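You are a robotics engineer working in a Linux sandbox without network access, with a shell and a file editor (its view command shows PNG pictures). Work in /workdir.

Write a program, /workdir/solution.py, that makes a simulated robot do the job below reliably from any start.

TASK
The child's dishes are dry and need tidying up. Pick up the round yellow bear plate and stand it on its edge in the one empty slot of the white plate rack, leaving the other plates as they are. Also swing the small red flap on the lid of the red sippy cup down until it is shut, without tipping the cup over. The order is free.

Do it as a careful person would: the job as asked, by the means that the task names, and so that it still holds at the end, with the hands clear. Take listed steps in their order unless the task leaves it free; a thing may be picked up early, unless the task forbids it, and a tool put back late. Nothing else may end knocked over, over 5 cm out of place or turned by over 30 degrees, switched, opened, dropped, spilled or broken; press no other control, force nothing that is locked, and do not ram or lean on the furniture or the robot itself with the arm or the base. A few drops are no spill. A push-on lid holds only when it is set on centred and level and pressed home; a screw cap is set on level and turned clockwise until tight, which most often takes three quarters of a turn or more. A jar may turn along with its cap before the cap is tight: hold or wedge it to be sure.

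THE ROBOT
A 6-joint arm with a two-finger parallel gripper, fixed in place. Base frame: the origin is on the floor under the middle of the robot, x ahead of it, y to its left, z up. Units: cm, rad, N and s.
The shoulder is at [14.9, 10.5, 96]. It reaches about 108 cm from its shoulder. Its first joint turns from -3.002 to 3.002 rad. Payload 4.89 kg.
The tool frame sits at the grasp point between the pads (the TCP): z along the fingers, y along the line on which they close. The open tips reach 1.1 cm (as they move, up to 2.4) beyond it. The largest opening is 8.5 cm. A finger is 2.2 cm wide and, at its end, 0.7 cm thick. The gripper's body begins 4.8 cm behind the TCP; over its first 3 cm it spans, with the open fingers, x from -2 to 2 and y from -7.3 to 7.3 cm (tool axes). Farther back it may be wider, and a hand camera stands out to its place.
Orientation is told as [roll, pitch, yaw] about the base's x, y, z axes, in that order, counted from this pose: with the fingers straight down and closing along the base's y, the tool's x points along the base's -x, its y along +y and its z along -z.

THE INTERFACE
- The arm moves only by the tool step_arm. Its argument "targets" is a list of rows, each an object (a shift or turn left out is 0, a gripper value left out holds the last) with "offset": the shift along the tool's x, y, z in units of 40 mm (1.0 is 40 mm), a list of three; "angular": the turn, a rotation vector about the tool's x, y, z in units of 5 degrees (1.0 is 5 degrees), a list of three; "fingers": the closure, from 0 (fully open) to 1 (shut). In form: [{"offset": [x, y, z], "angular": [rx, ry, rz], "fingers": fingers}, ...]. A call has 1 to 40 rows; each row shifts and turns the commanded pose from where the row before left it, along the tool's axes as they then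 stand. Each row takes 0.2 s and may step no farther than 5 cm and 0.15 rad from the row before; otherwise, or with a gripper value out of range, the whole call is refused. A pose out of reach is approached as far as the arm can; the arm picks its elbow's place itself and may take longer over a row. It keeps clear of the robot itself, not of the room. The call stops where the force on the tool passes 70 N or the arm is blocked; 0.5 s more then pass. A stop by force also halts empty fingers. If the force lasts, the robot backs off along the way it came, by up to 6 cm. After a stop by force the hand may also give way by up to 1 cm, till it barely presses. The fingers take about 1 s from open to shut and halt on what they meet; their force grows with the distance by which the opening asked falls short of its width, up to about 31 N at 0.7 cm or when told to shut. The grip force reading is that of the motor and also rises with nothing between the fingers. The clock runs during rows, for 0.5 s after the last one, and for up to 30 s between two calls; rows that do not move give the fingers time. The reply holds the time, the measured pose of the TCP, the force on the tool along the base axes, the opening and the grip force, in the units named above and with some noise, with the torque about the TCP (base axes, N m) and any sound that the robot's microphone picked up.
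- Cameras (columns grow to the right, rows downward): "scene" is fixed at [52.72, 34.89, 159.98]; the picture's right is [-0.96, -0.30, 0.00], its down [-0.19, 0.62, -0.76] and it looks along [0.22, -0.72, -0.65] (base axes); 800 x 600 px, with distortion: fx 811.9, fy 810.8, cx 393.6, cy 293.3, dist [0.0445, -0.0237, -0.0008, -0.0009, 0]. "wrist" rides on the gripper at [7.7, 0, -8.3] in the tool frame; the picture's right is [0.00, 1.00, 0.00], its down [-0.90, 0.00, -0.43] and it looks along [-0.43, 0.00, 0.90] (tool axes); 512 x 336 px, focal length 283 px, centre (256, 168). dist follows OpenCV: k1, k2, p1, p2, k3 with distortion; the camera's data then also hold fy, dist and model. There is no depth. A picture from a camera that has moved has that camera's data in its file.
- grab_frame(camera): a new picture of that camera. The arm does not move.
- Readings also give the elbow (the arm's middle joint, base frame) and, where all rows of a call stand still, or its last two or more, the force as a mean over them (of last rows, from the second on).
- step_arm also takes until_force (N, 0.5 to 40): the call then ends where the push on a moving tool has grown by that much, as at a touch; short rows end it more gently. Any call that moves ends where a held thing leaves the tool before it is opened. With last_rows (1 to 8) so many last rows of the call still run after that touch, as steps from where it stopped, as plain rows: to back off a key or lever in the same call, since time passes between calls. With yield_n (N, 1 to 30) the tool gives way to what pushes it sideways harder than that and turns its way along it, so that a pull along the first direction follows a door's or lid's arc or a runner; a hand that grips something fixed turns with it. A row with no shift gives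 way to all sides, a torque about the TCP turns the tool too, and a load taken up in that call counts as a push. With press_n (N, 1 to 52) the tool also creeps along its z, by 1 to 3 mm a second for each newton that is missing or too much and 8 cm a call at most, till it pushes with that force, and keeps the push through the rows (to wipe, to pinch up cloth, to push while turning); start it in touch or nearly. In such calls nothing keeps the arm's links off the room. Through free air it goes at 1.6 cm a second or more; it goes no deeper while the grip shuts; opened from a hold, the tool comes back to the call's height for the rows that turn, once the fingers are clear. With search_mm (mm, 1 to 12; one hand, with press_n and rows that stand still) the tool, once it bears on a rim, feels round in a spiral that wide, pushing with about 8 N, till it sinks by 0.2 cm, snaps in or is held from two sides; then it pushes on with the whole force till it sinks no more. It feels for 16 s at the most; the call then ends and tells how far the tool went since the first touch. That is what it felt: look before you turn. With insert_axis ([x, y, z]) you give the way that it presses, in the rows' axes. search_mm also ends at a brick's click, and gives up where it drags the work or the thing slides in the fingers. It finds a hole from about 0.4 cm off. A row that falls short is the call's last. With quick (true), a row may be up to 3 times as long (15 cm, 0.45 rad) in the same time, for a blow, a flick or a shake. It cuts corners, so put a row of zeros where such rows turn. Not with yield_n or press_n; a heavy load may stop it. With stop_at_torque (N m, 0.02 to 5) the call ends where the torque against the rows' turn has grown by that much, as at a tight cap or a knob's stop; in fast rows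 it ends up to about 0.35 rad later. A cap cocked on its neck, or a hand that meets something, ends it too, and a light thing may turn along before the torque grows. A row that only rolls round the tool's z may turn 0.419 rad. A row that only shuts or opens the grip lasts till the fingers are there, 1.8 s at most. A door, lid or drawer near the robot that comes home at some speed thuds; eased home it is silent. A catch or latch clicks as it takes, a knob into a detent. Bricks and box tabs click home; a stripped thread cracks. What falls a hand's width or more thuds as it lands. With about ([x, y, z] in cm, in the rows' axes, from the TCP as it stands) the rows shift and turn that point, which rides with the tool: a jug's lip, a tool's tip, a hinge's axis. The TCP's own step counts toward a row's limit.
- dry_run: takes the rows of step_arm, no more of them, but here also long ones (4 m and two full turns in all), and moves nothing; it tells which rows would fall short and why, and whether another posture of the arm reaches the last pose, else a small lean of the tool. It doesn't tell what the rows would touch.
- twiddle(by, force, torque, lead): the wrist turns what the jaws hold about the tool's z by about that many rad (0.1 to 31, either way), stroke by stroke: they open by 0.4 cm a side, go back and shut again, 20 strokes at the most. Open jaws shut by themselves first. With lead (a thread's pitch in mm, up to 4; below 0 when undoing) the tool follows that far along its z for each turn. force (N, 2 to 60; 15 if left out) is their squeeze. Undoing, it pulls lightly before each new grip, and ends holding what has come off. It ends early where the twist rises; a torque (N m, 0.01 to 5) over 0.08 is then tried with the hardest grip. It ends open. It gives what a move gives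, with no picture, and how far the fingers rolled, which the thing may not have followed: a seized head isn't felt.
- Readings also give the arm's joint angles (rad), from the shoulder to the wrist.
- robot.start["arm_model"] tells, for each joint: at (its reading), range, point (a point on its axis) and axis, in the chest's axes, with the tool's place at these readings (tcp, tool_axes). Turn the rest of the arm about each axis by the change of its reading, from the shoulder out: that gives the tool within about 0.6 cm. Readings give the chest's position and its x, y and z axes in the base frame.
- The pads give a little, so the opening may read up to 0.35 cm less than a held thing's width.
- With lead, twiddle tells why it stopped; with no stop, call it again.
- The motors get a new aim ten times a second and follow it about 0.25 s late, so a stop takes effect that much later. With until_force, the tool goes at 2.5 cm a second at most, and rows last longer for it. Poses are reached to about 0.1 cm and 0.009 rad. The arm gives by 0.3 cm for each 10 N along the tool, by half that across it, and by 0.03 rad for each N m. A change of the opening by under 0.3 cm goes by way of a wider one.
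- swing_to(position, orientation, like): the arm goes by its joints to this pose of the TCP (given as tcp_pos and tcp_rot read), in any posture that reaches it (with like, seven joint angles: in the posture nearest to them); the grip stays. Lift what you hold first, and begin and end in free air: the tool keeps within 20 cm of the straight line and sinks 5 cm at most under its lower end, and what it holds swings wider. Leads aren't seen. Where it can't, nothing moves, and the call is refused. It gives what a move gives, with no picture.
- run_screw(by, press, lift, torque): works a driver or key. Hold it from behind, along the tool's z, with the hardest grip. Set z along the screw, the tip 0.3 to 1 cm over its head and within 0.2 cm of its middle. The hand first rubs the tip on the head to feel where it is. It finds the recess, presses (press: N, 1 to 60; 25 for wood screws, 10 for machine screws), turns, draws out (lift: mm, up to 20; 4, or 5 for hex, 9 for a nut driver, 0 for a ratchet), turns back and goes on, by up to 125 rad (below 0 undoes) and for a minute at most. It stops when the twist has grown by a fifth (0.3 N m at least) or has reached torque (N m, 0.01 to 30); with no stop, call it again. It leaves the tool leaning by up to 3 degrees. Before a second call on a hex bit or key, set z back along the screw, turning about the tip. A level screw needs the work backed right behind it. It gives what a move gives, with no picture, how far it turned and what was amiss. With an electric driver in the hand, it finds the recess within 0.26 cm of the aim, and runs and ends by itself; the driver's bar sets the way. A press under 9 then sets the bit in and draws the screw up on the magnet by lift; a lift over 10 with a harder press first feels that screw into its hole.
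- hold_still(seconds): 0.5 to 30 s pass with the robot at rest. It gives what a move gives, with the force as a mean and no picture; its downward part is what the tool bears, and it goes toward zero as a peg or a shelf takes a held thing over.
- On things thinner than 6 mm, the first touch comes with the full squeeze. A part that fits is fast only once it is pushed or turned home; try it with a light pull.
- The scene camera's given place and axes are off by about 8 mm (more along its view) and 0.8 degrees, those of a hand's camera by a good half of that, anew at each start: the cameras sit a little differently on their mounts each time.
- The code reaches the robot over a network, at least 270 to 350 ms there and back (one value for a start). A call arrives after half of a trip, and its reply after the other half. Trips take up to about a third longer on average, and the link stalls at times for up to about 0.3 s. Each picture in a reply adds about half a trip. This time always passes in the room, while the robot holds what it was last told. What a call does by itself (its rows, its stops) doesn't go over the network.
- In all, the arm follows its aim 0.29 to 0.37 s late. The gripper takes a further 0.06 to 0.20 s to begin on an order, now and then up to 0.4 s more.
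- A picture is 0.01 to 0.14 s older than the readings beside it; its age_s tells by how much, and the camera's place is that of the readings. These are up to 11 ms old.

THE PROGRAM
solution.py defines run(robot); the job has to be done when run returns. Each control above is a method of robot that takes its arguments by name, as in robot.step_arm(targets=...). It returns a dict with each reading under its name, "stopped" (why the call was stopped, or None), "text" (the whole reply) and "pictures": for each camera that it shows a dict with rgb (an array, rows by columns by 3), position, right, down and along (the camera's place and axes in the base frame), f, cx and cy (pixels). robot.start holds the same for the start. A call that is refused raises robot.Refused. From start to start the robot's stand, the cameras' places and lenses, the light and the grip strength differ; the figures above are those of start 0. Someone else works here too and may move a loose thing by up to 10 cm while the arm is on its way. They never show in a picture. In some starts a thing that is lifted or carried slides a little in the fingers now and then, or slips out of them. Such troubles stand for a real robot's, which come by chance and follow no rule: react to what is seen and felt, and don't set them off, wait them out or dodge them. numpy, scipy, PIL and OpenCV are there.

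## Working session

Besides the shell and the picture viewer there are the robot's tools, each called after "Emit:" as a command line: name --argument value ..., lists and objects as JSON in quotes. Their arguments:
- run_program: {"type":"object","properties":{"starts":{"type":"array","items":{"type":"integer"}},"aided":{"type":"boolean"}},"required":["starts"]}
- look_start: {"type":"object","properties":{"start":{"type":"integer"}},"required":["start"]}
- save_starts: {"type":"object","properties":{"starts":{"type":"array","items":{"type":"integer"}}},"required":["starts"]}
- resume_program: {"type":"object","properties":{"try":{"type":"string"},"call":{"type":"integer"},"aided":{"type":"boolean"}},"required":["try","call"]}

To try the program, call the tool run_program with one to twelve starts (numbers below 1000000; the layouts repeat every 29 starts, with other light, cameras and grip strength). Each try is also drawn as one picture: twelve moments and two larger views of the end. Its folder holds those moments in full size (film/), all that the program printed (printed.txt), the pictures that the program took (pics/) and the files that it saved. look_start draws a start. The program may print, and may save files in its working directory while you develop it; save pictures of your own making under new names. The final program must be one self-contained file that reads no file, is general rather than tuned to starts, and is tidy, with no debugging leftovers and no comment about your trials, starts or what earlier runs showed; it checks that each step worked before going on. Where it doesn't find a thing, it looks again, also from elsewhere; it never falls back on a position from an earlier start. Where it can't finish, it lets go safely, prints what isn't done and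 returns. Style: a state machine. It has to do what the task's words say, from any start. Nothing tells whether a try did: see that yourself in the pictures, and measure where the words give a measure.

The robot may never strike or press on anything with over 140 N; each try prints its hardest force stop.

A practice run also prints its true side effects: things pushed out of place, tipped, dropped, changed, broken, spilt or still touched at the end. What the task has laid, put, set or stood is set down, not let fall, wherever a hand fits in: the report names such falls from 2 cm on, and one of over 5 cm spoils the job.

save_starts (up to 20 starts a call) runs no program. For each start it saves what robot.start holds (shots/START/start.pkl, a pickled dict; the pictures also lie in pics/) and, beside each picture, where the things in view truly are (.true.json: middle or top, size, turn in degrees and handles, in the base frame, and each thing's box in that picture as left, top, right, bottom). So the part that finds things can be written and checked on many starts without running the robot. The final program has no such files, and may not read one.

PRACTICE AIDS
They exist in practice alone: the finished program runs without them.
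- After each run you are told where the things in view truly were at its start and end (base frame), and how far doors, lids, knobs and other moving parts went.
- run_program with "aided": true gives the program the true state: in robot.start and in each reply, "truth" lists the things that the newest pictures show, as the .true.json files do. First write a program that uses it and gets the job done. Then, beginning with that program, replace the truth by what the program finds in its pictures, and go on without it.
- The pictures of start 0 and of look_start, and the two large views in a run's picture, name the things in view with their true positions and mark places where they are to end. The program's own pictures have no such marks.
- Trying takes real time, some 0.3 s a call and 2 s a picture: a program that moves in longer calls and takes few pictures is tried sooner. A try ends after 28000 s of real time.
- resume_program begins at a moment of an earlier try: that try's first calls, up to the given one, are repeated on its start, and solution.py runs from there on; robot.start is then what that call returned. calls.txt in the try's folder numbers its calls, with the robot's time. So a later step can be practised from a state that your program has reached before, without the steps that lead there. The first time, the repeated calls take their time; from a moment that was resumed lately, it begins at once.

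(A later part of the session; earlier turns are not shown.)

Emit:
run_program --starts '[18,19,21,22,23,24,25,26,27,28,29,30]' --aided true

```text
start 18: the program ran to its end; ended at 133 s after 59 calls; force stops 0; side effects: none; picture: runs/014_start18/film.png
truly, at the start (base frame, cm): yellow bear plate middle [89.0, -16.0, 89.9], turned -90.0 degrees; front plate rack slot top [74.7, -35.9, 89.7], turned -90.0 degrees; sippy cup flap middle [76.6, -2.6, 100.1], turned to 110.0 degrees (shut 0.0, open 120.0); brown eared plate middle [79.3, -36.1, 99.0], turned -90.0 degrees; sippy cup lid middle [76.8, -2.6, 95.1], turned -86.0 degrees; blue rimmed plate middle [83.5, -35.9, 98.2], turned -90.0 degrees; red sippy cup middle [76.8, -2.6, 93.2], turned -86.0 degrees; drying rack rod middle [82.3, -24.6, 88.4], turned to 0.0 degrees (shut -60.0, open 75.0); drying rack rod middle [82.3, -22.7, 88.4], turned to 0.0 degrees (shut -60.0, open 75.0); pink scalloped plate middle [87.9, -35.9, 99.0], turned -91.0 degrees; drying rack rod middle [82.3, -26.4, 88.4], turned to -0.0 degrees (shut -60.0, open 75.0)
truly, at the end (base frame, cm): yellow bear plate middle [75.2, -35.9, 98.8], turned 90.0 degrees; front plate rack slot top [74.7, -35.9, 89.7], turned -90.0 degrees; sippy cup flap middle [75.2, -2.7, 99.3], turned to -0.0 degrees (shut 0.0, open 120.0); sippy cup lid middle [76.8, -2.6, 95.1], turned -86.0 degrees; red sippy cup middle [76.8, -2.6, 93.2], turned -86.0 degrees; drying rack rod middle [82.3, -0.4, 88.4], turned to -0.0 degrees (shut -60.0, open 75.0); drying rack rod middle [82.3, 1.4, 88.4], turned to -0.0 degrees (shut -60.0, open 75.0); drying rack rod middle [82.3, -2.3, 88.4], turned to 0.0 degrees (shut -60.0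, open 75.0); drying rack rod middle [82.3, 3.3, 88.4], turned to -0.0 degrees (shut -60.0, open 75.0); drying rack rod middle [82.3, -4.1, 88.4], turned to -0.0 degrees (shut -60.0, open 75.0); drying rack rod middle [82.3, 5.1, 88.4], turned to -0.0 degrees (shut -60.0, open 75.0); drying rack rod middle [82.3, -6.0, 88.4], turned to -0.0 degrees (shut -60.0, open 75.0); drying rack rod middle [82.3, -7.9, 88.4], turned to 0.0 degrees (shut -60.0, open 75.0); drying rack rod middle [82.3, -9.7, 88.4], turned to -0.0 degrees (shut -60.0, open 75.0); roll-up drying rack middle [82.3, -11.6, 88.4], turned -90.0 degrees; drying rack rod middle [82.3, -13.4, 88.4], turned to 0.0 degrees (shut -60.0, open 75.0)
truly, parts that move: sippy cup flap turns from 0 (shut) to 120 (open) degrees: 110 at the start, -0 to 110 on the way, -0 at the end; drying rack rod turns from -60 (shut) to 75 (open) degrees: 0 at the start, 0 to 0 on the way, -0 at the end; drying rack rod turns from -60 (shut) to 75 (open) degrees: 0 at the start, 0 to 0.1 on the way, 0 at the end; drying rack rod turns from -60 (shut) to 75 (open) degrees: -0 at the start, -0 to -0 on the way, -0 at the end; drying rack rod turns from -60 (shut) to 75 (open) degrees: -0 at the start, -0 to -0 on the way, -0 at the end; middle clip jaw turns from 0 (shut) to 28 (open) degrees: -0 at the start, -0 to -0 on the way, -0 at the end; drying rack rod turns from -60 (shut) to 75 (open) degrees: 0 at the start, 0 to 0 on the way, 0 at the end; drying rack rod turns from -60 (shut) to 75 (open) degrees: -0 at the start, -0 to -0 on the way, -0 at the end
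Done: the yellow plate stands in the rack and the sippy cup's flap is shut.

start 19: the program ran to its end; ended at 137 s after 65 calls; force stops 0; side effects: none; picture: runs/014_start19/film.png
truly, at the start (base frame, cm): 
truly, at the end (base frame, cm): yellow bear plate middle [80.1, -30.9, 98.8], turned 90.0 degrees; front plate rack slot top [79.7, -30.9, 89.7], turned -90.0 degrees; sippy cup flap middle [80.2, 2.2, 99.3], turned to -0.0 degrees (shut 0.0, open 120.0); sippy cup lid middle [81.8, 2.4, 95.1], turned -86.0 degrees; red sippy cup middle [81.8, 2.4, 93.2], turned -86.0 degrees; drying rack rod middle [87.3, 4.6, 88.4], turned to 0.0 degrees (shut -60.0, open 75.0); drying rack rod middle [87.3, 6.4, 88.4], turned to -0.0 degrees (shut -60.0, open 75.0); drying rack rod middle [87.3, 2.7, 88.4], turned to 0.0 degrees (shut -60.0, open 75.0); drying rack rod middle [87.3, 8.3, 88.4], turned to -0.0 degrees (shut -60.0, open 75.0); drying rack rod middle [87.3, 0.8, 88.4], turned to 0.0 degrees (shut -60.0, open 75.0); drying rack rod middle [87.3, 10.1, 88.4], turned to 0.0 degrees (shut -60.0, open 75.0); drying rack rod middle [87.3, -1.0, 88.4], turned to -0.0 degrees (shut -60.0, open 75.0); drying rack rod middle [87.3, -2.9, 88.4], turned to 0.0 degrees (shut -60.0, open 75.0); drying rack rod middle [87.3, -4.7, 88.4], turned to -0.0 degrees (shut -60.0, open 75.0); roll-up drying rack middle [87.3, -6.6, 88.4], turned -90.0 degrees; drying rack rod middle [87.3, -8.4, 88.4], turned to -0.0 degrees (shut -60.0, open 75.0)
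truly, parts that move: sippy cup flap turns from 0 (shut) to 120 (open) degrees: 110 at the start, -0 to 110 on the way, -0 at the end; drying rack rod turns from -60 (shut) to 75 (open) degrees: -0 at the start, -0 to -0 on the way, -0 at the end; drying rack rod turns from -60 (shut) to 75 (open) degrees: 0 at the start, 0 to 0 on the way, 0 at the end; drying rack rod turns from -60 (shut) to 75 (open) degrees: 0 at the start, 0 to 0 on the way, 0 at the end; drying rack rod turns from -60 (shut) to 75 (open) degrees: -0 at the start, -0 to -0 on the way, -0 at the end; drying rack rod turns from -60 (shut) to 75 (open) degrees: -0 at the start, -0 to -0 on the way, -0 at the end; drying rack rod turns from -60 (shut) to 75 (open) degrees: 0 at the start, 0 to 0 on the way, 0 at the end; drying rack rod turns from -60 (shut) to 75 (open) degrees: 0 at the start, 0 to 0 on the way, -0 at the end
Done: the yellow plate stands in the rack and the sippy cup's flap is shut.

start 21: the program ran to its end; ended at 133 s after 63 calls; force stops 0; side effects: none; picture: runs/014_start21/film.png
truly, at the start (base frame, cm): yellow bear plate middle [94.0, -11.0, 89.9], turned -90.0 degrees; front plate rack slot top [79.7, -30.9, 89.7], turned -90.0 degrees; sippy cup flap middle [81.6, 2.4, 100.1], turned to 110.0 degrees (shut 0.0, open 120.0); sippy cup lid middle [81.8, 2.4, 95.1], turned -86.0 degrees
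truly, at the end (base frame, cm): yellow bear plate middle [80.2, -30.9, 98.8], turned 90.0 degrees; front plate rack slot top [79.7, -30.9, 89.7], turned -90.0 degrees; sippy cup flap middle [80.2, 2.2, 99.3], turned to -0.0 degrees (shut 0.0, open 120.0); sippy cup lid middle [81.8, 2.4, 95.1], turned -86.0 degrees; red sippy cup middle [81.8, 2.4, 93.2], turned -86.0 degrees; tap spout middle [98.5, 19.1, 116.5], turned to 0.0 degrees (shut -35.0, open 75.0); drying rack rod middle [87.3, 6.4, 88.4], turned to 0.0 degrees (shut -60.0, open 75.0); drying rack rod middle [87.3, 4.6, 88.4], turned to -0.0 degrees (shut -60.0, open 75.0); drying rack rod middle [87.3, 8.3, 88.4], turned to -0.0 degrees (shut -60.0, open 75.0); drying rack rod middle [87.3, 2.7, 88.4], turned to 0.0 degrees (shut -60.0, open 75.0); drying rack rod middle [87.3, 10.1, 88.4], turned to -0.0 degrees (shut -60.0, open 75.0); drying rack rod middle [87.3, 0.8, 88.4], turned to -0.0 degrees (shut -60.0, open 75.0); drying rack rod middle [87.3, -1.0, 88.4], turned to -0.0 degrees (shut -60.0, open 75.0); drying rack rod middle [87.3, -2.9, 88.4], turned to 0.0 degrees (shut -60.0, open 75.0); drying rack rod middle [87.3, -4.7, 88.4], turned to -0.0 degrees (shut -60.0, open 75.0); roll-up drying rack middle [87.3, -6.6, 88.4], turned -90.0 degrees
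truly, parts that move: sippy cup flap turns from 0 (shut) to 120 (open) degrees: 110 at the start, -0 to 110 on the way, -0 at the end; middle clip jaw turns from 0 (shut) to 28 (open) degrees: -0 at the start, -0 to -0 on the way, -0 at the end; drying rack rod turns from -60 (shut) to 75 (open) degrees: 0 at the start, 0 to 0 on the way, 0 at the end; drying rack rod turns from -60 (shut) to 75 (open) degrees: -0 at the start, -0 to -0 on the way, -0 at the end; drying rack rod turns from -60 (shut) to 75 (open) degrees: -0 at the start, -0 to -0 on the way, -0 at the end; drying rack rod turns from -60 (shut) to 75 (open) degrees: 0 at the start, 0 to 0 on the way, 0 at the end; drying rack rod turns from -60 (shut) to 75 (open) degrees: 0 at the start, 0 to 0 on the way, 0 at the end; drying rack rod turns from -60 (shut) to 75 (open) degrees: 0 at the start, 0 to 0 on the way, 0 at the end
Done: the yellow plate stands in the rack and the sippy cup's flap is shut.

start 22: the program ran to its end; ended at 137 s after 59 calls; force stops 0; side effects: none; picture: runs/014_start22/film.png
truly, at the start (base frame, cm): yellow bear plate middle [84.0, -11.0, 89.9], turned -90.0 degrees; front plate rack slot top [69.7, -30.9, 89.7], turned -90.0 degrees; sippy cup flap middle [71.6, 2.4, 100.1], turned to 110.0 degrees (shut 0.0, open 120.0); sippy cup lid middle [71.8, 2.4, 95.1], turned -86.0 degrees; red sippy cup middle [71.8, 2.4, 93.2], turned -86.0 degrees; drying rack rod middle [77.3, -1.0, 88.4], turned to -0.0 degrees (shut -60.0, open 75.0); drying rack rod middle [77.3, 0.9, 88.4], turned to 0.0 degrees (shut -60.0, open 75.0); drying rack rod middle [77.3, -2.9, 88.4], turned to 0.0 degrees (shut -60.0, open 75.0); drying rack rod middle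 [77.3, 2.7, 88.4], turned to -0.0 degrees (shut -60.0, open 75.0); drying rack rod middle [77.3, -4.7, 88.4], turned to 0.0 degrees (shut -60.0, open 75.0); drying rack rod middle [77.3, 4.6, 88.4], turned to 0.0 degrees (shut -60.0, open 75.0); roll-up drying rack middle [77.3, -6.6, 88.4], turned -90.0 degrees; drying rack rod middle [77.3, 6.4, 88.4], turned to 0.0 degrees (shut -60.0, open 75.0); drying rack rod middle [77.3, -8.4, 88.4], turned to -0.0 degrees (shut -60.0, open 75.0); drying rack rod middle [77.3, 8.3, 88.4], turned to -0.0 degrees (shut -60.0, open 75.0); drying rack rod middle [77.3, -10.3, 88.4], turned to 0.0 degrees (shut -60.0, open 75.0)
truly, at the end (base frame, cm): yellow bear plate middle [70.1, -30.9, 98.8], turned 90.0 degrees; front plate rack slot top [69.7, -30.9, 89.7], turned -90.0 degrees; sippy cup flap middle [70.2, 2.3, 99.3], turned to 0.0 degrees (shut 0.0, open 120.0); sippy cup lid middle [71.8, 2.4, 95.1], turned -86.0 degrees; red sippy cup middle [71.8, 2.4, 93.2], turned -86.0 degrees; drying rack rod middle [77.3, 4.6, 88.4], turned to -0.0 degrees (shut -60.0, open 75.0); drying rack rod middle [77.3, 6.4, 88.4], turned to 0.0 degrees (shut -60.0, open 75.0); drying rack rod middle [77.3, 2.7, 88.4], turned to 0.0 degrees (shut -60.0, open 75.0); drying rack rod middle [77.3, 8.3, 88.4], turned to -0.0 degrees (shut -60.0, open 75.0); drying rack rod middle [77.3, 0.9, 88.4], turned to 0.0 degrees (shut -60.0, open 75.0); drying rack rod middle [77.3, 10.1, 88.4], turned to 0.0 degrees (shut -60.0, open 75.0); drying rack rod middle [77.3, -1.0, 88.4], turned to -0.0 degrees (shut -60.0, open 75.0); drying rack rod middle [77.3, -2.9, 88.4], turned to 0.0 degrees (shut -60.0, open 75.0); drying rack rod middle [77.3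, -4.7, 88.4], turned to -0.0 degrees (shut -60.0, open 75.0); roll-up drying rack middle [77.3, -6.6, 88.4], turned -90.0 degrees; drying rack rod middle [77.3, -8.4, 88.4], turned to 0.0 degrees (shut -60.0, open 75.0)
truly, parts that move: sippy cup flap turns from 0 (shut) to 120 (open) degrees: 110 at the start, -0 to 110 on the way, 0 at the end; drying rack rod turns from -60 (shut) to 75 (open) degrees: -0 at the start, -0 to -0 on the way, -0 at the end; drying rack rod turns from -60 (shut) to 75 (open) degrees: 0 at the start, 0 to 0 on the way, 0 at the end; drying rack rod turns from -60 (shut) to 75 (open) degrees: 0 at the start, 0 to 0 on the way, 0 at the end; drying rack rod turns from -60 (shut) to 75 (open) degrees: -0 at the start, -0 to -0 on the way, 0 at the end; drying rack rod turns from -60 (shut) to 75 (open) degrees: 0 at the start, 0 to 0 on the way, -0 at the end; drying rack rod turns from -60 (shut) to 75 (open) degrees: 0 at the start, 0 to 0 on the way, -0 at the end; drying rack rod turns from -60 (shut) to 75 (open) degrees: 0 at the start, 0 to 0 on the way, 0 at the end
Done: the yellow plate stands in the rack and the sippy cup's flap is shut.

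start 23: the program ran to its end; ended at 138 s after 65 calls; force stops 0; side effects: none; picture: runs/014_start23/film.png
truly, at the start (base frame, cm): yellow bear plate middle [94.0, -11.0, 89.9], turned -90.0 degrees; front plate rack slot top [79.7, -30.9, 89.7], turned -90.0 degrees; sippy cup flap middle [81.6, 2.4, 100.1], turned to 110.0 degrees (shut 0.0, open 120.0)
truly, at the end (base frame, cm): yellow bear plate middle [80.2, -30.9, 98.8], turned 90.0 degrees; front plate rack slot top [79.7, -30.9, 89.7], turned -90.0 degrees; sippy cup flap middle [80.2, 2.3, 99.3], turned to -0.0 degrees (shut 0.0, open 120.0); sippy cup lid middle [81.8, 2.4, 95.1], turned -86.0 degrees; red sippy cup middle [81.8, 2.4, 93.2], turned -86.0 degrees; tap spout middle [98.5, 19.2, 116.5], turned to 0.0 degrees (shut -35.0, open 75.0); drying rack rod middle [87.3, 4.6, 88.4], turned to -0.0 degrees (shut -60.0, open 75.0); drying rack rod middle [87.3, 6.4, 88.4], turned to 0.0 degrees (shut -60.0, open 75.0); drying rack rod middle [87.3, 2.7, 88.4], turned to 0.0 degrees (shut -60.0, open 75.0); drying rack rod middle [87.3, 8.3, 88.4], turned to -0.0 degrees (shut -60.0, open 75.0); drying rack rod middle [87.3, 0.9, 88.4], turned to 0.0 degrees (shut -60.0, open 75.0); drying rack rod middle [87.3, 10.1, 88.4], turned to 0.0 degrees (shut -60.0, open 75.0); drying rack rod middle [87.3, -1.0, 88.4], turned to -0.0 degrees (shut -60.0, open 75.0); drying rack rod middle [87.3, -2.9, 88.4], turned to 0.0 degrees (shut -60.0, open 75.0); drying rack rod middle [87.3, -4.7, 88.4], turned to -0.0 degrees (shut -60.0, open 75.0); roll-up drying rack middle [87.3, -6.6, 88.4], turned -90.0 degrees
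truly, parts that move: sippy cup flap turns from 0 (shut) to 120 (open) degrees: 110 at the start, -0 to 110 on the way, -0 at the end; drying rack rod turns from -60 (shut) to 75 (open) degrees: -0 at the start, -0 to -0 on the way, -0 at the end; drying rack rod turns from -60 (shut) to 75 (open) degrees: 0 at the start, 0 to 0 on the way, 0 at the end; drying rack rod turns from -60 (shut) to 75 (open) degrees: 0 at the start, 0 to 0 on the way, -0 at the end; drying rack rod turns from -60 (shut) to 75 (open) degrees: -0 at the start, -0 to -0 on the way, 0 at the end; drying rack rod turns from -60 (shut) to 75 (open) degrees: -0 at the start, -0 to -0 on the way, 0 at the end; drying rack rod turns from -60 (shut) to 75 (open) degrees: 0 at the start, 0 to 0 on the way, -0 at the end; drying rack rod turns from -60 (shut) to 75 (open) degrees: 0 at the start, 0 to 0 on the way, -0 at the end
Done: the yellow plate stands in the rack and the sippy cup's flap is shut.

start 24: the program ran to its end; ended at 136 s after 61 calls; force stops 0; side effects: none; picture: runs/014_start24/film.png
truly, at the start (base frame, cm): yellow bear plate middle [84.0, -11.0, 89.9], turned -90.0 degrees; front plate rack slot top [69.7, -30.9, 89.7], turned -90.0 degrees; sippy cup flap middle [71.6, 2.4, 100.1], turned to 110.0 degrees (shut 0.0, open 120.0); brown eared plate middle [74.3, -31.1, 99.0], turned -90.0 degrees; sippy cup lid middle [71.8, 2.4, 95.1], turned -86.0 degrees; blue rimmed plate middle [78.5, -30.9, 98.2], turned -90.0 degrees; red sippy cup middle [71.8, 2.4, 93.2], turned -86.0 degrees; drying rack rod middle [77.3, -17.7, 88.4], turned to 0.0 degrees (shut -60.0, open 75.0); drying rack rod middle [77.3, -19.6, 88.4], turned to 0.0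 degrees (shut -60.0, open 75.0); drying rack rod middle [77.3, -15.9, 88.4], turned to -0.0 degrees (shut -60.0, open 75.0); pink scalloped plate middle [82.9, -30.9, 99.0], turned -91.0 degrees; drying rack rod middle [77.3, -21.4, 88.4], turned to -0.0 degrees (shut -60.0, open 75.0); drying rack rod middle [77.3, -14.0, 88.4], turned to 0.0 degrees (shut -60.0, open 75.0); drying rack rod middle [77.3, -12.2, 88.4], turned to -0.0 degrees (shut -60.0, open 75.0); drying rack rod middle [77.3, -10.3, 88.4], turned to 0.0 degrees (shut -60.0, open 75.0); drying rack rod middle [77.3, -8.4, 88.4], turned to -0.0 degrees (shut -60.0, open 75.0)
truly, at the end (base frame, cm): yellow bear plate middle [70.2, -30.9, 98.8], turned 90.0 degrees; front plate rack slot top [69.7, -30.9, 89.7], turned -90.0 degrees; sippy cup flap middle [70.2, 2.2, 99.3], turned to -0.0 degrees (shut 0.0, open 120.0); sippy cup lid middle [71.8, 2.4, 95.1], turned -86.0 degrees; red sippy cup middle [71.8, 2.4, 93.2], turned -86.0 degrees; tap spout middle [88.5, 19.1, 116.5], turned to 0.0 degrees (shut -35.0, open 75.0); drying rack rod middle [77.3, 4.6, 88.4], turned to -0.0 degrees (shut -60.0, open 75.0); drying rack rod middle [77.3, 6.4, 88.4], turned to 0.0 degrees (shut -60.0, open 75.0); drying rack rod middle [77.3, 2.7, 88.4], turned to 0.0 degrees (shut -60.0, open 75.0); drying rack rod middle [77.3, 8.3, 88.4], turned to -0.0 degrees (shut -60.0, open 75.0); drying rack rod middle [77.3, 0.8, 88.4], turned to 0.0 degrees (shut -60.0, open 75.0); drying rack rod middle [77.3, 10.1, 88.4], turned to 0.0 degrees (shut -60.0, open 75.0); drying rack rod middle [77.3, -1.0, 88.4], turned to -0.0 degrees (shut -60.0, open 75.0); drying rack rod middle [77.3, -2.9, 88.4], turned to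 0.0 degrees (shut -60.0, open 75.0); drying rack rod middle [77.3, -4.7, 88.4], turned to -0.0 degrees (shut -60.0, open 75.0); roll-up drying rack middle [77.3, -6.6, 88.4], turned -90.0 degrees
truly, parts that move: sippy cup flap turns from 0 (shut) to 120 (open) degrees: 110 at the start, -0 to 110 on the way, -0 at the end; drying rack rod turns from -60 (shut) to 75 (open) degrees: 0 at the start, 0 to 0 on the way, 0 at the end; drying rack rod turns from -60 (shut) to 75 (open) degrees: 0 at the start, 0 to 0 on the way, 0 at the end; drying rack rod turns from -60 (shut) to 75 (open) degrees: -0 at the start, -0 to -0 on the way, -0 at the end; drying rack rod turns from -60 (shut) to 75 (open) degrees: -0 at the start, -0 to -0 on the way, -0 at the end; drying rack rod turns from -60 (shut) to 75 (open) degrees: 0 at the start, 0 to 0 on the way, 0 at the end; drying rack rod turns from -60 (shut) to 75 (open) degrees: -0 at the start, -0 to -0 on the way, -0 at the end; drying rack rod turns from -60 (shut) to 75 (open) degrees: 0 at the start, 0 to 0 on the way, -0 at the end
Done: the yellow plate stands in the rack and the sippy cup's flap is shut.

start 25: the program ran to its end; ended at 134 s after 63 calls; force stops 0; side effects: none; picture: runs/014_start25/film.png
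truly, at the start (base frame, cm): yellow bear plate middle [94.0, -11.0, 89.9], turned -90.0 degrees; front plate rack slot top [79.7, -30.9, 89.7], turned -90.0 degrees; sippy cup flap middle [81.6, 2.4, 100.1], turned to 110.0 degrees (shut 0.0, open 120.0)
truly, at the end (base frame, cm): yellow bear plate middle [80.2, -30.9, 98.8], turned 90.0 degrees; front plate rack slot top [79.7, -30.9, 89.7], turned -90.0 degrees; sippy cup flap middle [80.2, 2.2, 99.3], turned to -0.0 degrees (shut 0.0, open 120.0); sippy cup lid middle [81.8, 2.4, 95.1], turned -86.0 degrees; red sippy cup middle [81.8, 2.4, 93.2], turned -86.0 degrees; tap spout middle [98.5, 19.1, 116.5], turned to 0.0 degrees (shut -35.0, open 75.0); drying rack rod middle [87.3, 4.6, 88.4], turned to -0.0 degrees (shut -60.0, open 75.0); drying rack rod middle [87.3, 6.4, 88.4], turned to 0.0 degrees (shut -60.0, open 75.0); drying rack rod middle [87.3, 2.7, 88.4], turned to 0.0 degrees (shut -60.0, open 75.0); drying rack rod middle [87.3, 8.3, 88.4], turned to -0.0 degrees (shut -60.0, open 75.0); drying rack rod middle [87.3, 0.8, 88.4], turned to 0.0 degrees (shut -60.0, open 75.0); drying rack rod middle [87.3, 10.1, 88.4], turned to 0.0 degrees (shut -60.0, open 75.0); drying rack rod middle [87.3, -1.0, 88.4], turned to -0.0 degrees (shut -60.0, open 75.0); drying rack rod middle [87.3, -2.9, 88.4], turned to 0.0 degrees (shut -60.0, open 75.0); drying rack rod middle [87.3, -4.7, 88.4], turned to -0.0 degrees (shut -60.0, open 75.0); roll-up drying rack middle [87.3, -6.6, 88.4], turned -90.0 degrees
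truly, parts that move: sippy cup flap turns from 0 (shut) to 120 (open) degrees: 110 at the start, -0 to 110 on the way, -0 at the end; tap spout turns from -35 (shut) to 75 (open) degrees: 0 at the start, 0 to 0 on the way, 0 at the end; drying rack rod turns from -60 (shut) to 75 (open) degrees: 0 at the start, 0 to 0 on the way, 0 at the end; drying rack rod turns from -60 (shut) to 75 (open) degrees: -0 at the start, -0 to -0 on the way, -0 at the end; drying rack rod turns from -60 (shut) to 75 (open) degrees: -0 at the start, -0 to -0 on the way, -0 at the end; drying rack rod turns from -60 (shut) to 75 (open) degrees: 0 at the start, 0 to 0 on the way, 0 at the end; drying rack rod turns from -60 (shut) to 75 (open) degrees: 0 at the start, 0 to 0 on the way, -0 at the end; drying rack rod turns from -60 (shut) to 75 (open) degrees: -0 at the start, -0 to -0 on the way, -0 at the end
Done: the yellow plate stands in the rack and the sippy cup's flap is shut.

start 26: the program ran to its end; ended at 133 s after 59 calls; force stops 0; side effects: none; picture: runs/014_start26/film.png
truly, at the start (base frame, cm): yellow bear plate middle [84.0, -11.0, 89.9], turned -90.0 degrees; front plate rack slot top [69.7, -30.9, 89.7], turned -90.0 degrees; sippy cup flap middle [71.6, 2.4, 100.1], turned to 110.0 degrees (shut 0.0, open 120.0); brown eared plate middle [74.3, -31.1, 99.0], turned -90.0 degrees; blue rimmed plate middle [78.5, -30.9, 98.2], turned -90.0 degrees; sippy cup lid middle [71.8, 2.4, 95.1], turned -86.0 degrees; red sippy cup middle [71.8, 2.4, 93.2], turned -86.0 degrees; pink scalloped plate middle [82.9, -30.9, 99.0], turned -91.0 degrees
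truly, at the end (base frame, cm): yellow bear plate middle [70.1, -30.9, 98.8], turned 90.0 degrees; front plate rack slot top [69.7, -30.9, 89.7], turned -90.0 degrees; sippy cup flap middle [70.2, 2.2, 99.3], turned to -0.0 degrees (shut 0.0, open 120.0); sippy cup lid middle [71.8, 2.4, 95.1], turned -86.0 degrees; red sippy cup middle [71.8, 2.4, 93.2], turned -86.0 degrees; drying rack rod middle [77.3, 6.4, 88.4], turned to 0.0 degrees (shut -60.0, open 75.0); drying rack rod middle [77.3, 4.6, 88.4], turned to -0.0 degrees (shut -60.0, open 75.0); drying rack rod middle [77.3, 8.3, 88.4], turned to -0.0 degrees (shut -60.0, open 75.0); drying rack rod middle [77.3, 2.7, 88.4], turned to 0.0 degrees (shut -60.0, open 75.0); drying rack rod middle [77.3, 10.1, 88.4], turned to 0.0 degrees (shut -60.0, open 75.0); drying rack rod middle [77.3, 0.8, 88.4], turned to 0.0 degrees (shut -60.0, open 75.0); drying rack rod middle [77.3, -1.0, 88.4], turned to -0.0 degrees (shut -60.0, open 75.0); drying rack rod middle [77.3, -2.9, 88.4], turned to 0.0 degrees (shut -60.0, open 75.0); drying rack rod middle [77.3, -4.7, 88.4], turned to -0.0 degrees (shut -60.0, open 75.0); roll-up drying rack middle [77.3, -6.6, 88.4], turned -90.0 degrees; drying rack rod middle [77.3, -8.4, 88.4], turned to 0.0 degrees (shut -60.0, open 75.0)
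truly, parts that move: sippy cup flap turns from 0 (shut) to 120 (open) degrees: 110 at the start, -0 to 110 on the way, -0 at the end; tap spout turns from -35 (shut) to 75 (open) degrees: 0 at the start, 0 to 0 on the way, 0 at the end; drying rack rod turns from -60 (shut) to 75 (open) degrees: -0 at the start, -0 to -0 on the way, -0 at the end; drying rack rod turns from -60 (shut) to 75 (open) degrees: 0 at the start, 0 to 0 on the way, 0 at the end; drying rack rod turns from -60 (shut) to 75 (open) degrees: 0 at the start, 0 to 0.1 on the way, 0 at the end; drying rack rod turns from -60 (shut) to 75 (open) degrees: -0 at the start, -0 to -0 on the way, -0 at the end; drying rack rod turns from -60 (shut) to 75 (open) degrees: 0 at the start, 0 to 0 on the way, -0 at the end; drying rack rod turns from -60 (shut) to 75 (open) degrees: 0 at the start, 0 to 0 on the way, 0 at the end
Done: the yellow plate stands in the rack and the sippy cup's flap is shut.

start 27: the program ran to its end; ended at 139 s after 65 calls; force stops 0; side effects: none; picture: runs/014_start27/film.png
truly, at the start (base frame, cm): yellow bear plate middle [94.0, -11.0, 89.9], turned -90.0 degrees; front plate rack slot top [79.7, -30.9, 89.7], turned -90.0 degrees; sippy cup flap middle [81.6, 2.4, 100.1], turned to 110.0 degrees (shut 0.0, open 120.0); brown eared plate middle [84.3, -31.1, 99.0], turned -90.0 degrees; sippy cup lid middle [81.8, 2.4, 95.1], turned -86.0 degrees
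truly, at the end (base frame, cm): yellow bear plate middle [80.2, -30.9, 98.8], turned 90.0 degrees; front plate rack slot top [79.7, -30.9, 89.7], turned -90.0 degrees; sippy cup flap middle [80.2, 2.2, 99.3], turned to -0.0 degrees (shut 0.0, open 120.0); sippy cup lid middle [81.8, 2.4, 95.1], turned -86.0 degrees; red sippy cup middle [81.8, 2.4, 93.2], turned -86.0 degrees; tap spout middle [98.5, 19.1, 116.5], turned to 0.0 degrees (shut -35.0, open 75.0); drying rack rod middle [87.3, 6.4, 88.4], turned to 0.0 degrees (shut -60.0, open 75.0); drying rack rod middle [87.3, 4.6, 88.4], turned to 0.0 degrees (shut -60.0, open 75.0); drying rack rod middle [87.3, 8.3, 88.4], turned to -0.0 degrees (shut -60.0, open 75.0); drying rack rod middle [87.3, 2.7, 88.4], turned to -0.0 degrees (shut -60.0, open 75.0); drying rack rod middle [87.3, 10.1, 88.4], turned to 0.0 degrees (shut -60.0, open 75.0); drying rack rod middle [87.3, 0.8, 88.4], turned to 0.0 degrees (shut -60.0, open 75.0); drying rack rod middle [87.3, -1.0, 88.4], turned to -0.0 degrees (shut -60.0, open 75.0); drying rack rod middle [87.3, -2.9, 88.4], turned to 0.0 degrees (shut -60.0, open 75.0); drying rack rod middle [87.3, -4.7, 88.4], turned to -0.0 degrees (shut -60.0, open 75.0); roll-up drying rack middle [87.3, -6.6, 88.4], turned -90.0 degrees
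truly, parts that move: sippy cup flap turns from 0 (shut) to 120 (open) degrees: 110 at the start, -0 to 110 on the way, -0 at the end; drying rack rod turns from -60 (shut) to 75 (open) degrees: -0 at the start, -0 to -0 on the way, 0 at the end; drying rack rod turns from -60 (shut) to 75 (open) degrees: 0 at the start, 0 to 0 on the way, 0 at the end; drying rack rod turns from -60 (shut) to 75 (open) degrees: 0 at the start, 0 to 0 on the way, 0 at the end; drying rack rod turns from -60 (shut) to 75 (open) degrees: -0 at the start, -0 to -0 on the way, -0 at the end; drying rack rod turns from -60 (shut) to 75 (open) degrees: -0 at the start, -0.1 to -0 on the way, 0 at the end; drying rack rod turns from -60 (shut) to 75 (open) degrees: 0 at the start, 0 to 0 on the way, -0 at the end; drying rack rod turns from -60 (shut) to 75 (open) degrees: 0 at the start, 0 to 0 on the way, 0 at the end
Done: the yellow plate stands in the rack and the sippy cup's flap is shut.

start 28: the program ran to its end; ended at 135 s after 61 calls; force stops 0; side effects: none; picture: runs/014_start28/film.png
truly, at the start (base frame, cm): yellow bear plate middle [84.0, -11.0, 89.9], turned -90.0 degrees; front plate rack slot top [69.7, -30.9, 89.7], turned -90.0 degrees; sippy cup flap middle [71.6, 2.4, 100.1], turned to 110.0 degrees (shut 0.0, open 120.0); sippy cup lid middle [71.8, 2.4, 95.1], turned -86.0 degrees; red sippy cup middle [71.8, 2.4, 93.2], turned -86.0 degrees; tap spout middle [88.5, 19.2, 116.5], turned to 0.0 degrees (shut -35.0, open 75.0); drying rack rod middle [77.3, 10.1, 88.4], turned to 0.0 degrees (shut -60.0, open 75.0); drying rack rod middle [77.3, 8.3, 88.4], turned to -0.0 degrees (shut -60.0, open 75.0); drying rack rod middle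 [77.3, 6.4, 88.4], turned to 0.0 degrees (shut -60.0, open 75.0)
truly, at the end (base frame, cm): yellow bear plate middle [70.1, -30.9, 98.8], turned 90.0 degrees; front plate rack slot top [69.7, -30.9, 89.7], turned -90.0 degrees; sippy cup flap middle [70.2, 2.3, 99.3], turned to -0.0 degrees (shut 0.0, open 120.0); sippy cup lid middle [71.8, 2.4, 95.1], turned -86.0 degrees; red sippy cup middle [71.8, 2.4, 93.2], turned -86.0 degrees; tap spout middle [88.5, 19.2, 116.5], turned to 0.0 degrees (shut -35.0, open 75.0); drying rack rod middle [77.3, 4.6, 88.4], turned to -0.0 degrees (shut -60.0, open 75.0); drying rack rod middle [77.3, 6.4, 88.4], turned to 0.0 degrees (shut -60.0, open 75.0); drying rack rod middle [77.3, 2.7, 88.4], turned to 0.0 degrees (shut -60.0, open 75.0); drying rack rod middle [77.3, 8.3, 88.4], turned to -0.0 degrees (shut -60.0, open 75.0); drying rack rod middle [77.3, 0.9, 88.4], turned to -0.0 degrees (shut -60.0, open 75.0); drying rack rod middle [77.3, 10.1, 88.4], turned to -0.0 degrees (shut -60.0, open 75.0); drying rack rod middle [77.3, -1.0, 88.4], turned to -0.0 degrees (shut -60.0, open 75.0); drying rack rod middle [77.3, -2.9, 88.4], turned to 0.0 degrees (shut -60.0, open 75.0); drying rack rod middle [77.3, -4.7, 88.4], turned to -0.0 degrees (shut -60.0, open 75.0); roll-up drying rack middle [77.3, -6.6, 88.4], turned -90.0 degrees
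truly, parts that move: sippy cup flap turns from 0 (shut) to 120 (open) degrees: 110 at the start, -0 to 110 on the way, -0 at the end; tap spout turns from -35 (shut) to 75 (open) degrees: 0 at the start, 0 to 0 on the way, 0 at the end; drying rack rod turns from -60 (shut) to 75 (open) degrees: 0 at the start, 0 to 0 on the way, -0 at the end; drying rack rod turns from -60 (shut) to 75 (open) degrees: -0 at the start, -0 to -0 on the way, -0 at the end; drying rack rod turns from -60 (shut) to 75 (open) degrees: 0 at the start, 0 to 0 on the way, 0 at the end; middle clip jaw turns from 0 (shut) to 28 (open) degrees: -0 at the start, -0 to -0 on the way, -0 at the end; drying rack rod turns from -60 (shut) to 75 (open) degrees: 0 at the start, 0 to 0 on the way, 0 at the end; drying rack rod turns from -60 (shut) to 75 (open) degrees: -0 at the start, -0 to -0 on the way, 0 at the end
Done: the yellow plate stands in the rack and the sippy cup's flap is shut.

start 29: the program ran to its end; ended at 138 s after 61 calls; force stops 0; side effects: none; picture: runs/014_start29/film.png
truly, at the start (base frame, cm): yellow bear plate middle [89.0, -16.0, 89.9], turned -90.0 degrees; front plate rack slot top [74.7, -35.9, 89.7], turned -90.0 degrees; sippy cup flap middle [76.6, -2.6, 100.1], turned to 110.0 degrees (shut 0.0, open 120.0)
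truly, at the end (base frame, cm): yellow bear plate middle [75.2, -35.9, 98.8], turned 90.0 degrees; front plate rack slot top [74.7, -35.9, 89.7], turned -90.0 degrees; sippy cup flap middle [75.2, -2.7, 99.3], turned to -0.0 degrees (shut 0.0, open 120.0); sippy cup lid middle [76.8, -2.6, 95.1], turned -86.0 degrees; red sippy cup middle [76.8, -2.6, 93.2], turned -86.0 degrees; tap spout middle [93.5, 14.2, 116.5], turned to 0.0 degrees (shut -35.0, open 75.0); drying rack rod middle [82.3, 1.4, 88.4], turned to 0.0 degrees (shut -60.0, open 75.0); drying rack rod middle [82.3, -0.4, 88.4], turned to -0.0 degrees (shut -60.0, open 75.0); drying rack rod middle [82.3, 3.3, 88.4], turned to -0.0 degrees (shut -60.0, open 75.0); drying rack rod middle [82.3, -2.3, 88.4], turned to 0.0 degrees (shut -60.0, open 75.0); drying rack rod middle [82.3, 5.1, 88.4], turned to 0.0 degrees (shut -60.0, open 75.0); drying rack rod middle [82.3, -4.1, 88.4], turned to 0.0 degrees (shut -60.0, open 75.0); drying rack rod middle [82.3, -6.0, 88.4], turned to -0.0 degrees (shut -60.0, open 75.0); drying rack rod middle [82.3, -7.9, 88.4], turned to 0.0 degrees (shut -60.0, open 75.0); drying rack rod middle [82.3, -9.7, 88.4], turned to -0.0 degrees (shut -60.0, open 75.0); roll-up drying rack middle [82.3, -11.6, 88.4], turned -90.0 degrees
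truly, parts that move: sippy cup flap turns from 0 (shut) to 120 (open) degrees: 110 at the start, -0 to 110 on the way, -0 at the end; drying rack rod turns from -60 (shut) to 75 (open) degrees: 0 at the start, 0 to 0 on the way, 0 at the end; drying rack rod turns from -60 (shut) to 75 (open) degrees: -0 at the start, -0 to -0 on the way, -0 at the end; drying rack rod turns from -60 (shut) to 75 (open) degrees: -0 at the start, -0 to -0 on the way, -0 at the end; drying rack rod turns from -60 (shut) to 75 (open) degrees: 0 at the start, 0 to 0 on the way, 0 at the end; drying rack rod turns from -60 (shut) to 75 (open) degrees: -0 at the start, -0 to -0 on the way, -0 at the end; drying rack rod turns from -60 (shut) to 75 (open) degrees: 0 at the start, 0 to 0 on the way, -0 at the end; drying rack rod turns from -60 (shut) to 75 (open) degrees: 0 at the start, 0 to 0 on the way, 0 at the end
Done: the yellow plate stands in the rack and the sippy cup's flap is shut.

start 30: the program ran to its end; ended at 227 s after 103 calls; force stops 0; side effects: none; picture: runs/014_start30/film.png
truly, at the start (base frame, cm): yellow bear plate middle [94.0, -11.0, 89.9], turned -90.0 degrees; sippy cup flap middle [81.6, 2.4, 100.1], turned to 110.0 degrees (shut 0.0, open 120.0)
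truly, at the end (base frame, cm): yellow bear plate middle [80.2, -30.9, 98.9], turned -89.0 degrees; front plate rack slot top [79.7, -30.9, 89.7], turned -90.0 degrees; sippy cup flap middle [80.2, 2.2, 99.3], turned to -0.0 degrees (shut 0.0, open 120.0); sippy cup lid middle [81.8, 2.4, 95.1], turned -86.0 degrees; red sippy cup middle [81.8, 2.4, 93.2], turned -86.0 degrees; tap spout middle [98.5, 19.1, 116.5], turned to 0.0 degrees (shut -35.0, open 75.0); drying rack rod middle [87.3, 6.4, 88.4], turned to -0.0 degrees (shut -60.0, open 75.0); drying rack rod middle [87.3, 4.6, 88.4], turned to -0.0 degrees (shut -60.0, open 75.0); drying rack rod middle [87.3, 8.3, 88.4], turned to 0.0 degrees (shut -60.0, open 75.0); drying rack rod middle [87.3, 2.7, 88.4], turned to 0.0 degrees (shut -60.0, open 75.0); drying rack rod middle [87.3, 10.1, 88.4], turned to -0.0 degrees (shut -60.0, open 75.0); drying rack rod middle [87.3, 0.8, 88.4], turned to -0.0 degrees (shut -60.0, open 75.0); drying rack rod middle [87.3, -1.0, 88.4], turned to -0.0 degrees (shut -60.0, open 75.0); drying rack rod middle [87.3, -2.9, 88.4], turned to 0.0 degrees (shut -60.0, open 75.0); drying rack rod middle [87.3, -4.7, 88.4], turned to -0.0 degrees (shut -60.0, open 75.0); roll-up drying rack middle [87.3, -6.6, 88.4], turned -90.0 degrees
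truly, parts that move: sippy cup flap turns from 0 (shut) to 120 (open) degrees: 110 at the start, -0 to 110 on the way, -0 at the end; middle clip jaw turns from 0 (shut) to 28 (open) degrees: -0 at the start, -0 to -0 on the way, -0 at the end; drying rack rod turns from -60 (shut) to 75 (open) degrees: 0 at the start, 0 to 0 on the way, -0 at the end; drying rack rod turns from -60 (shut) to 75 (open) degrees: -0 at the start, -0 to -0 on the way, -0 at the end; drying rack rod turns from -60 (shut) to 75 (open) degrees: -0 at the start, -0 to -0 on the way, 0 at the end; drying rack rod turns from -60 (shut) to 75 (open) degrees: 0 at the start, 0 to 0 on the way, 0 at the end; drying rack rod turns from -60 (shut) to 75 (open) degrees: -0 at the start, -0 to -0 on the way, -0 at the end; drying rack rod turns from -60 (shut) to 75 (open) degrees: 0 at the start, 0 to 0 on the way, -0 at the end
Done: the yellow plate stands in the rack and the sippy cup's flap is shut.
```

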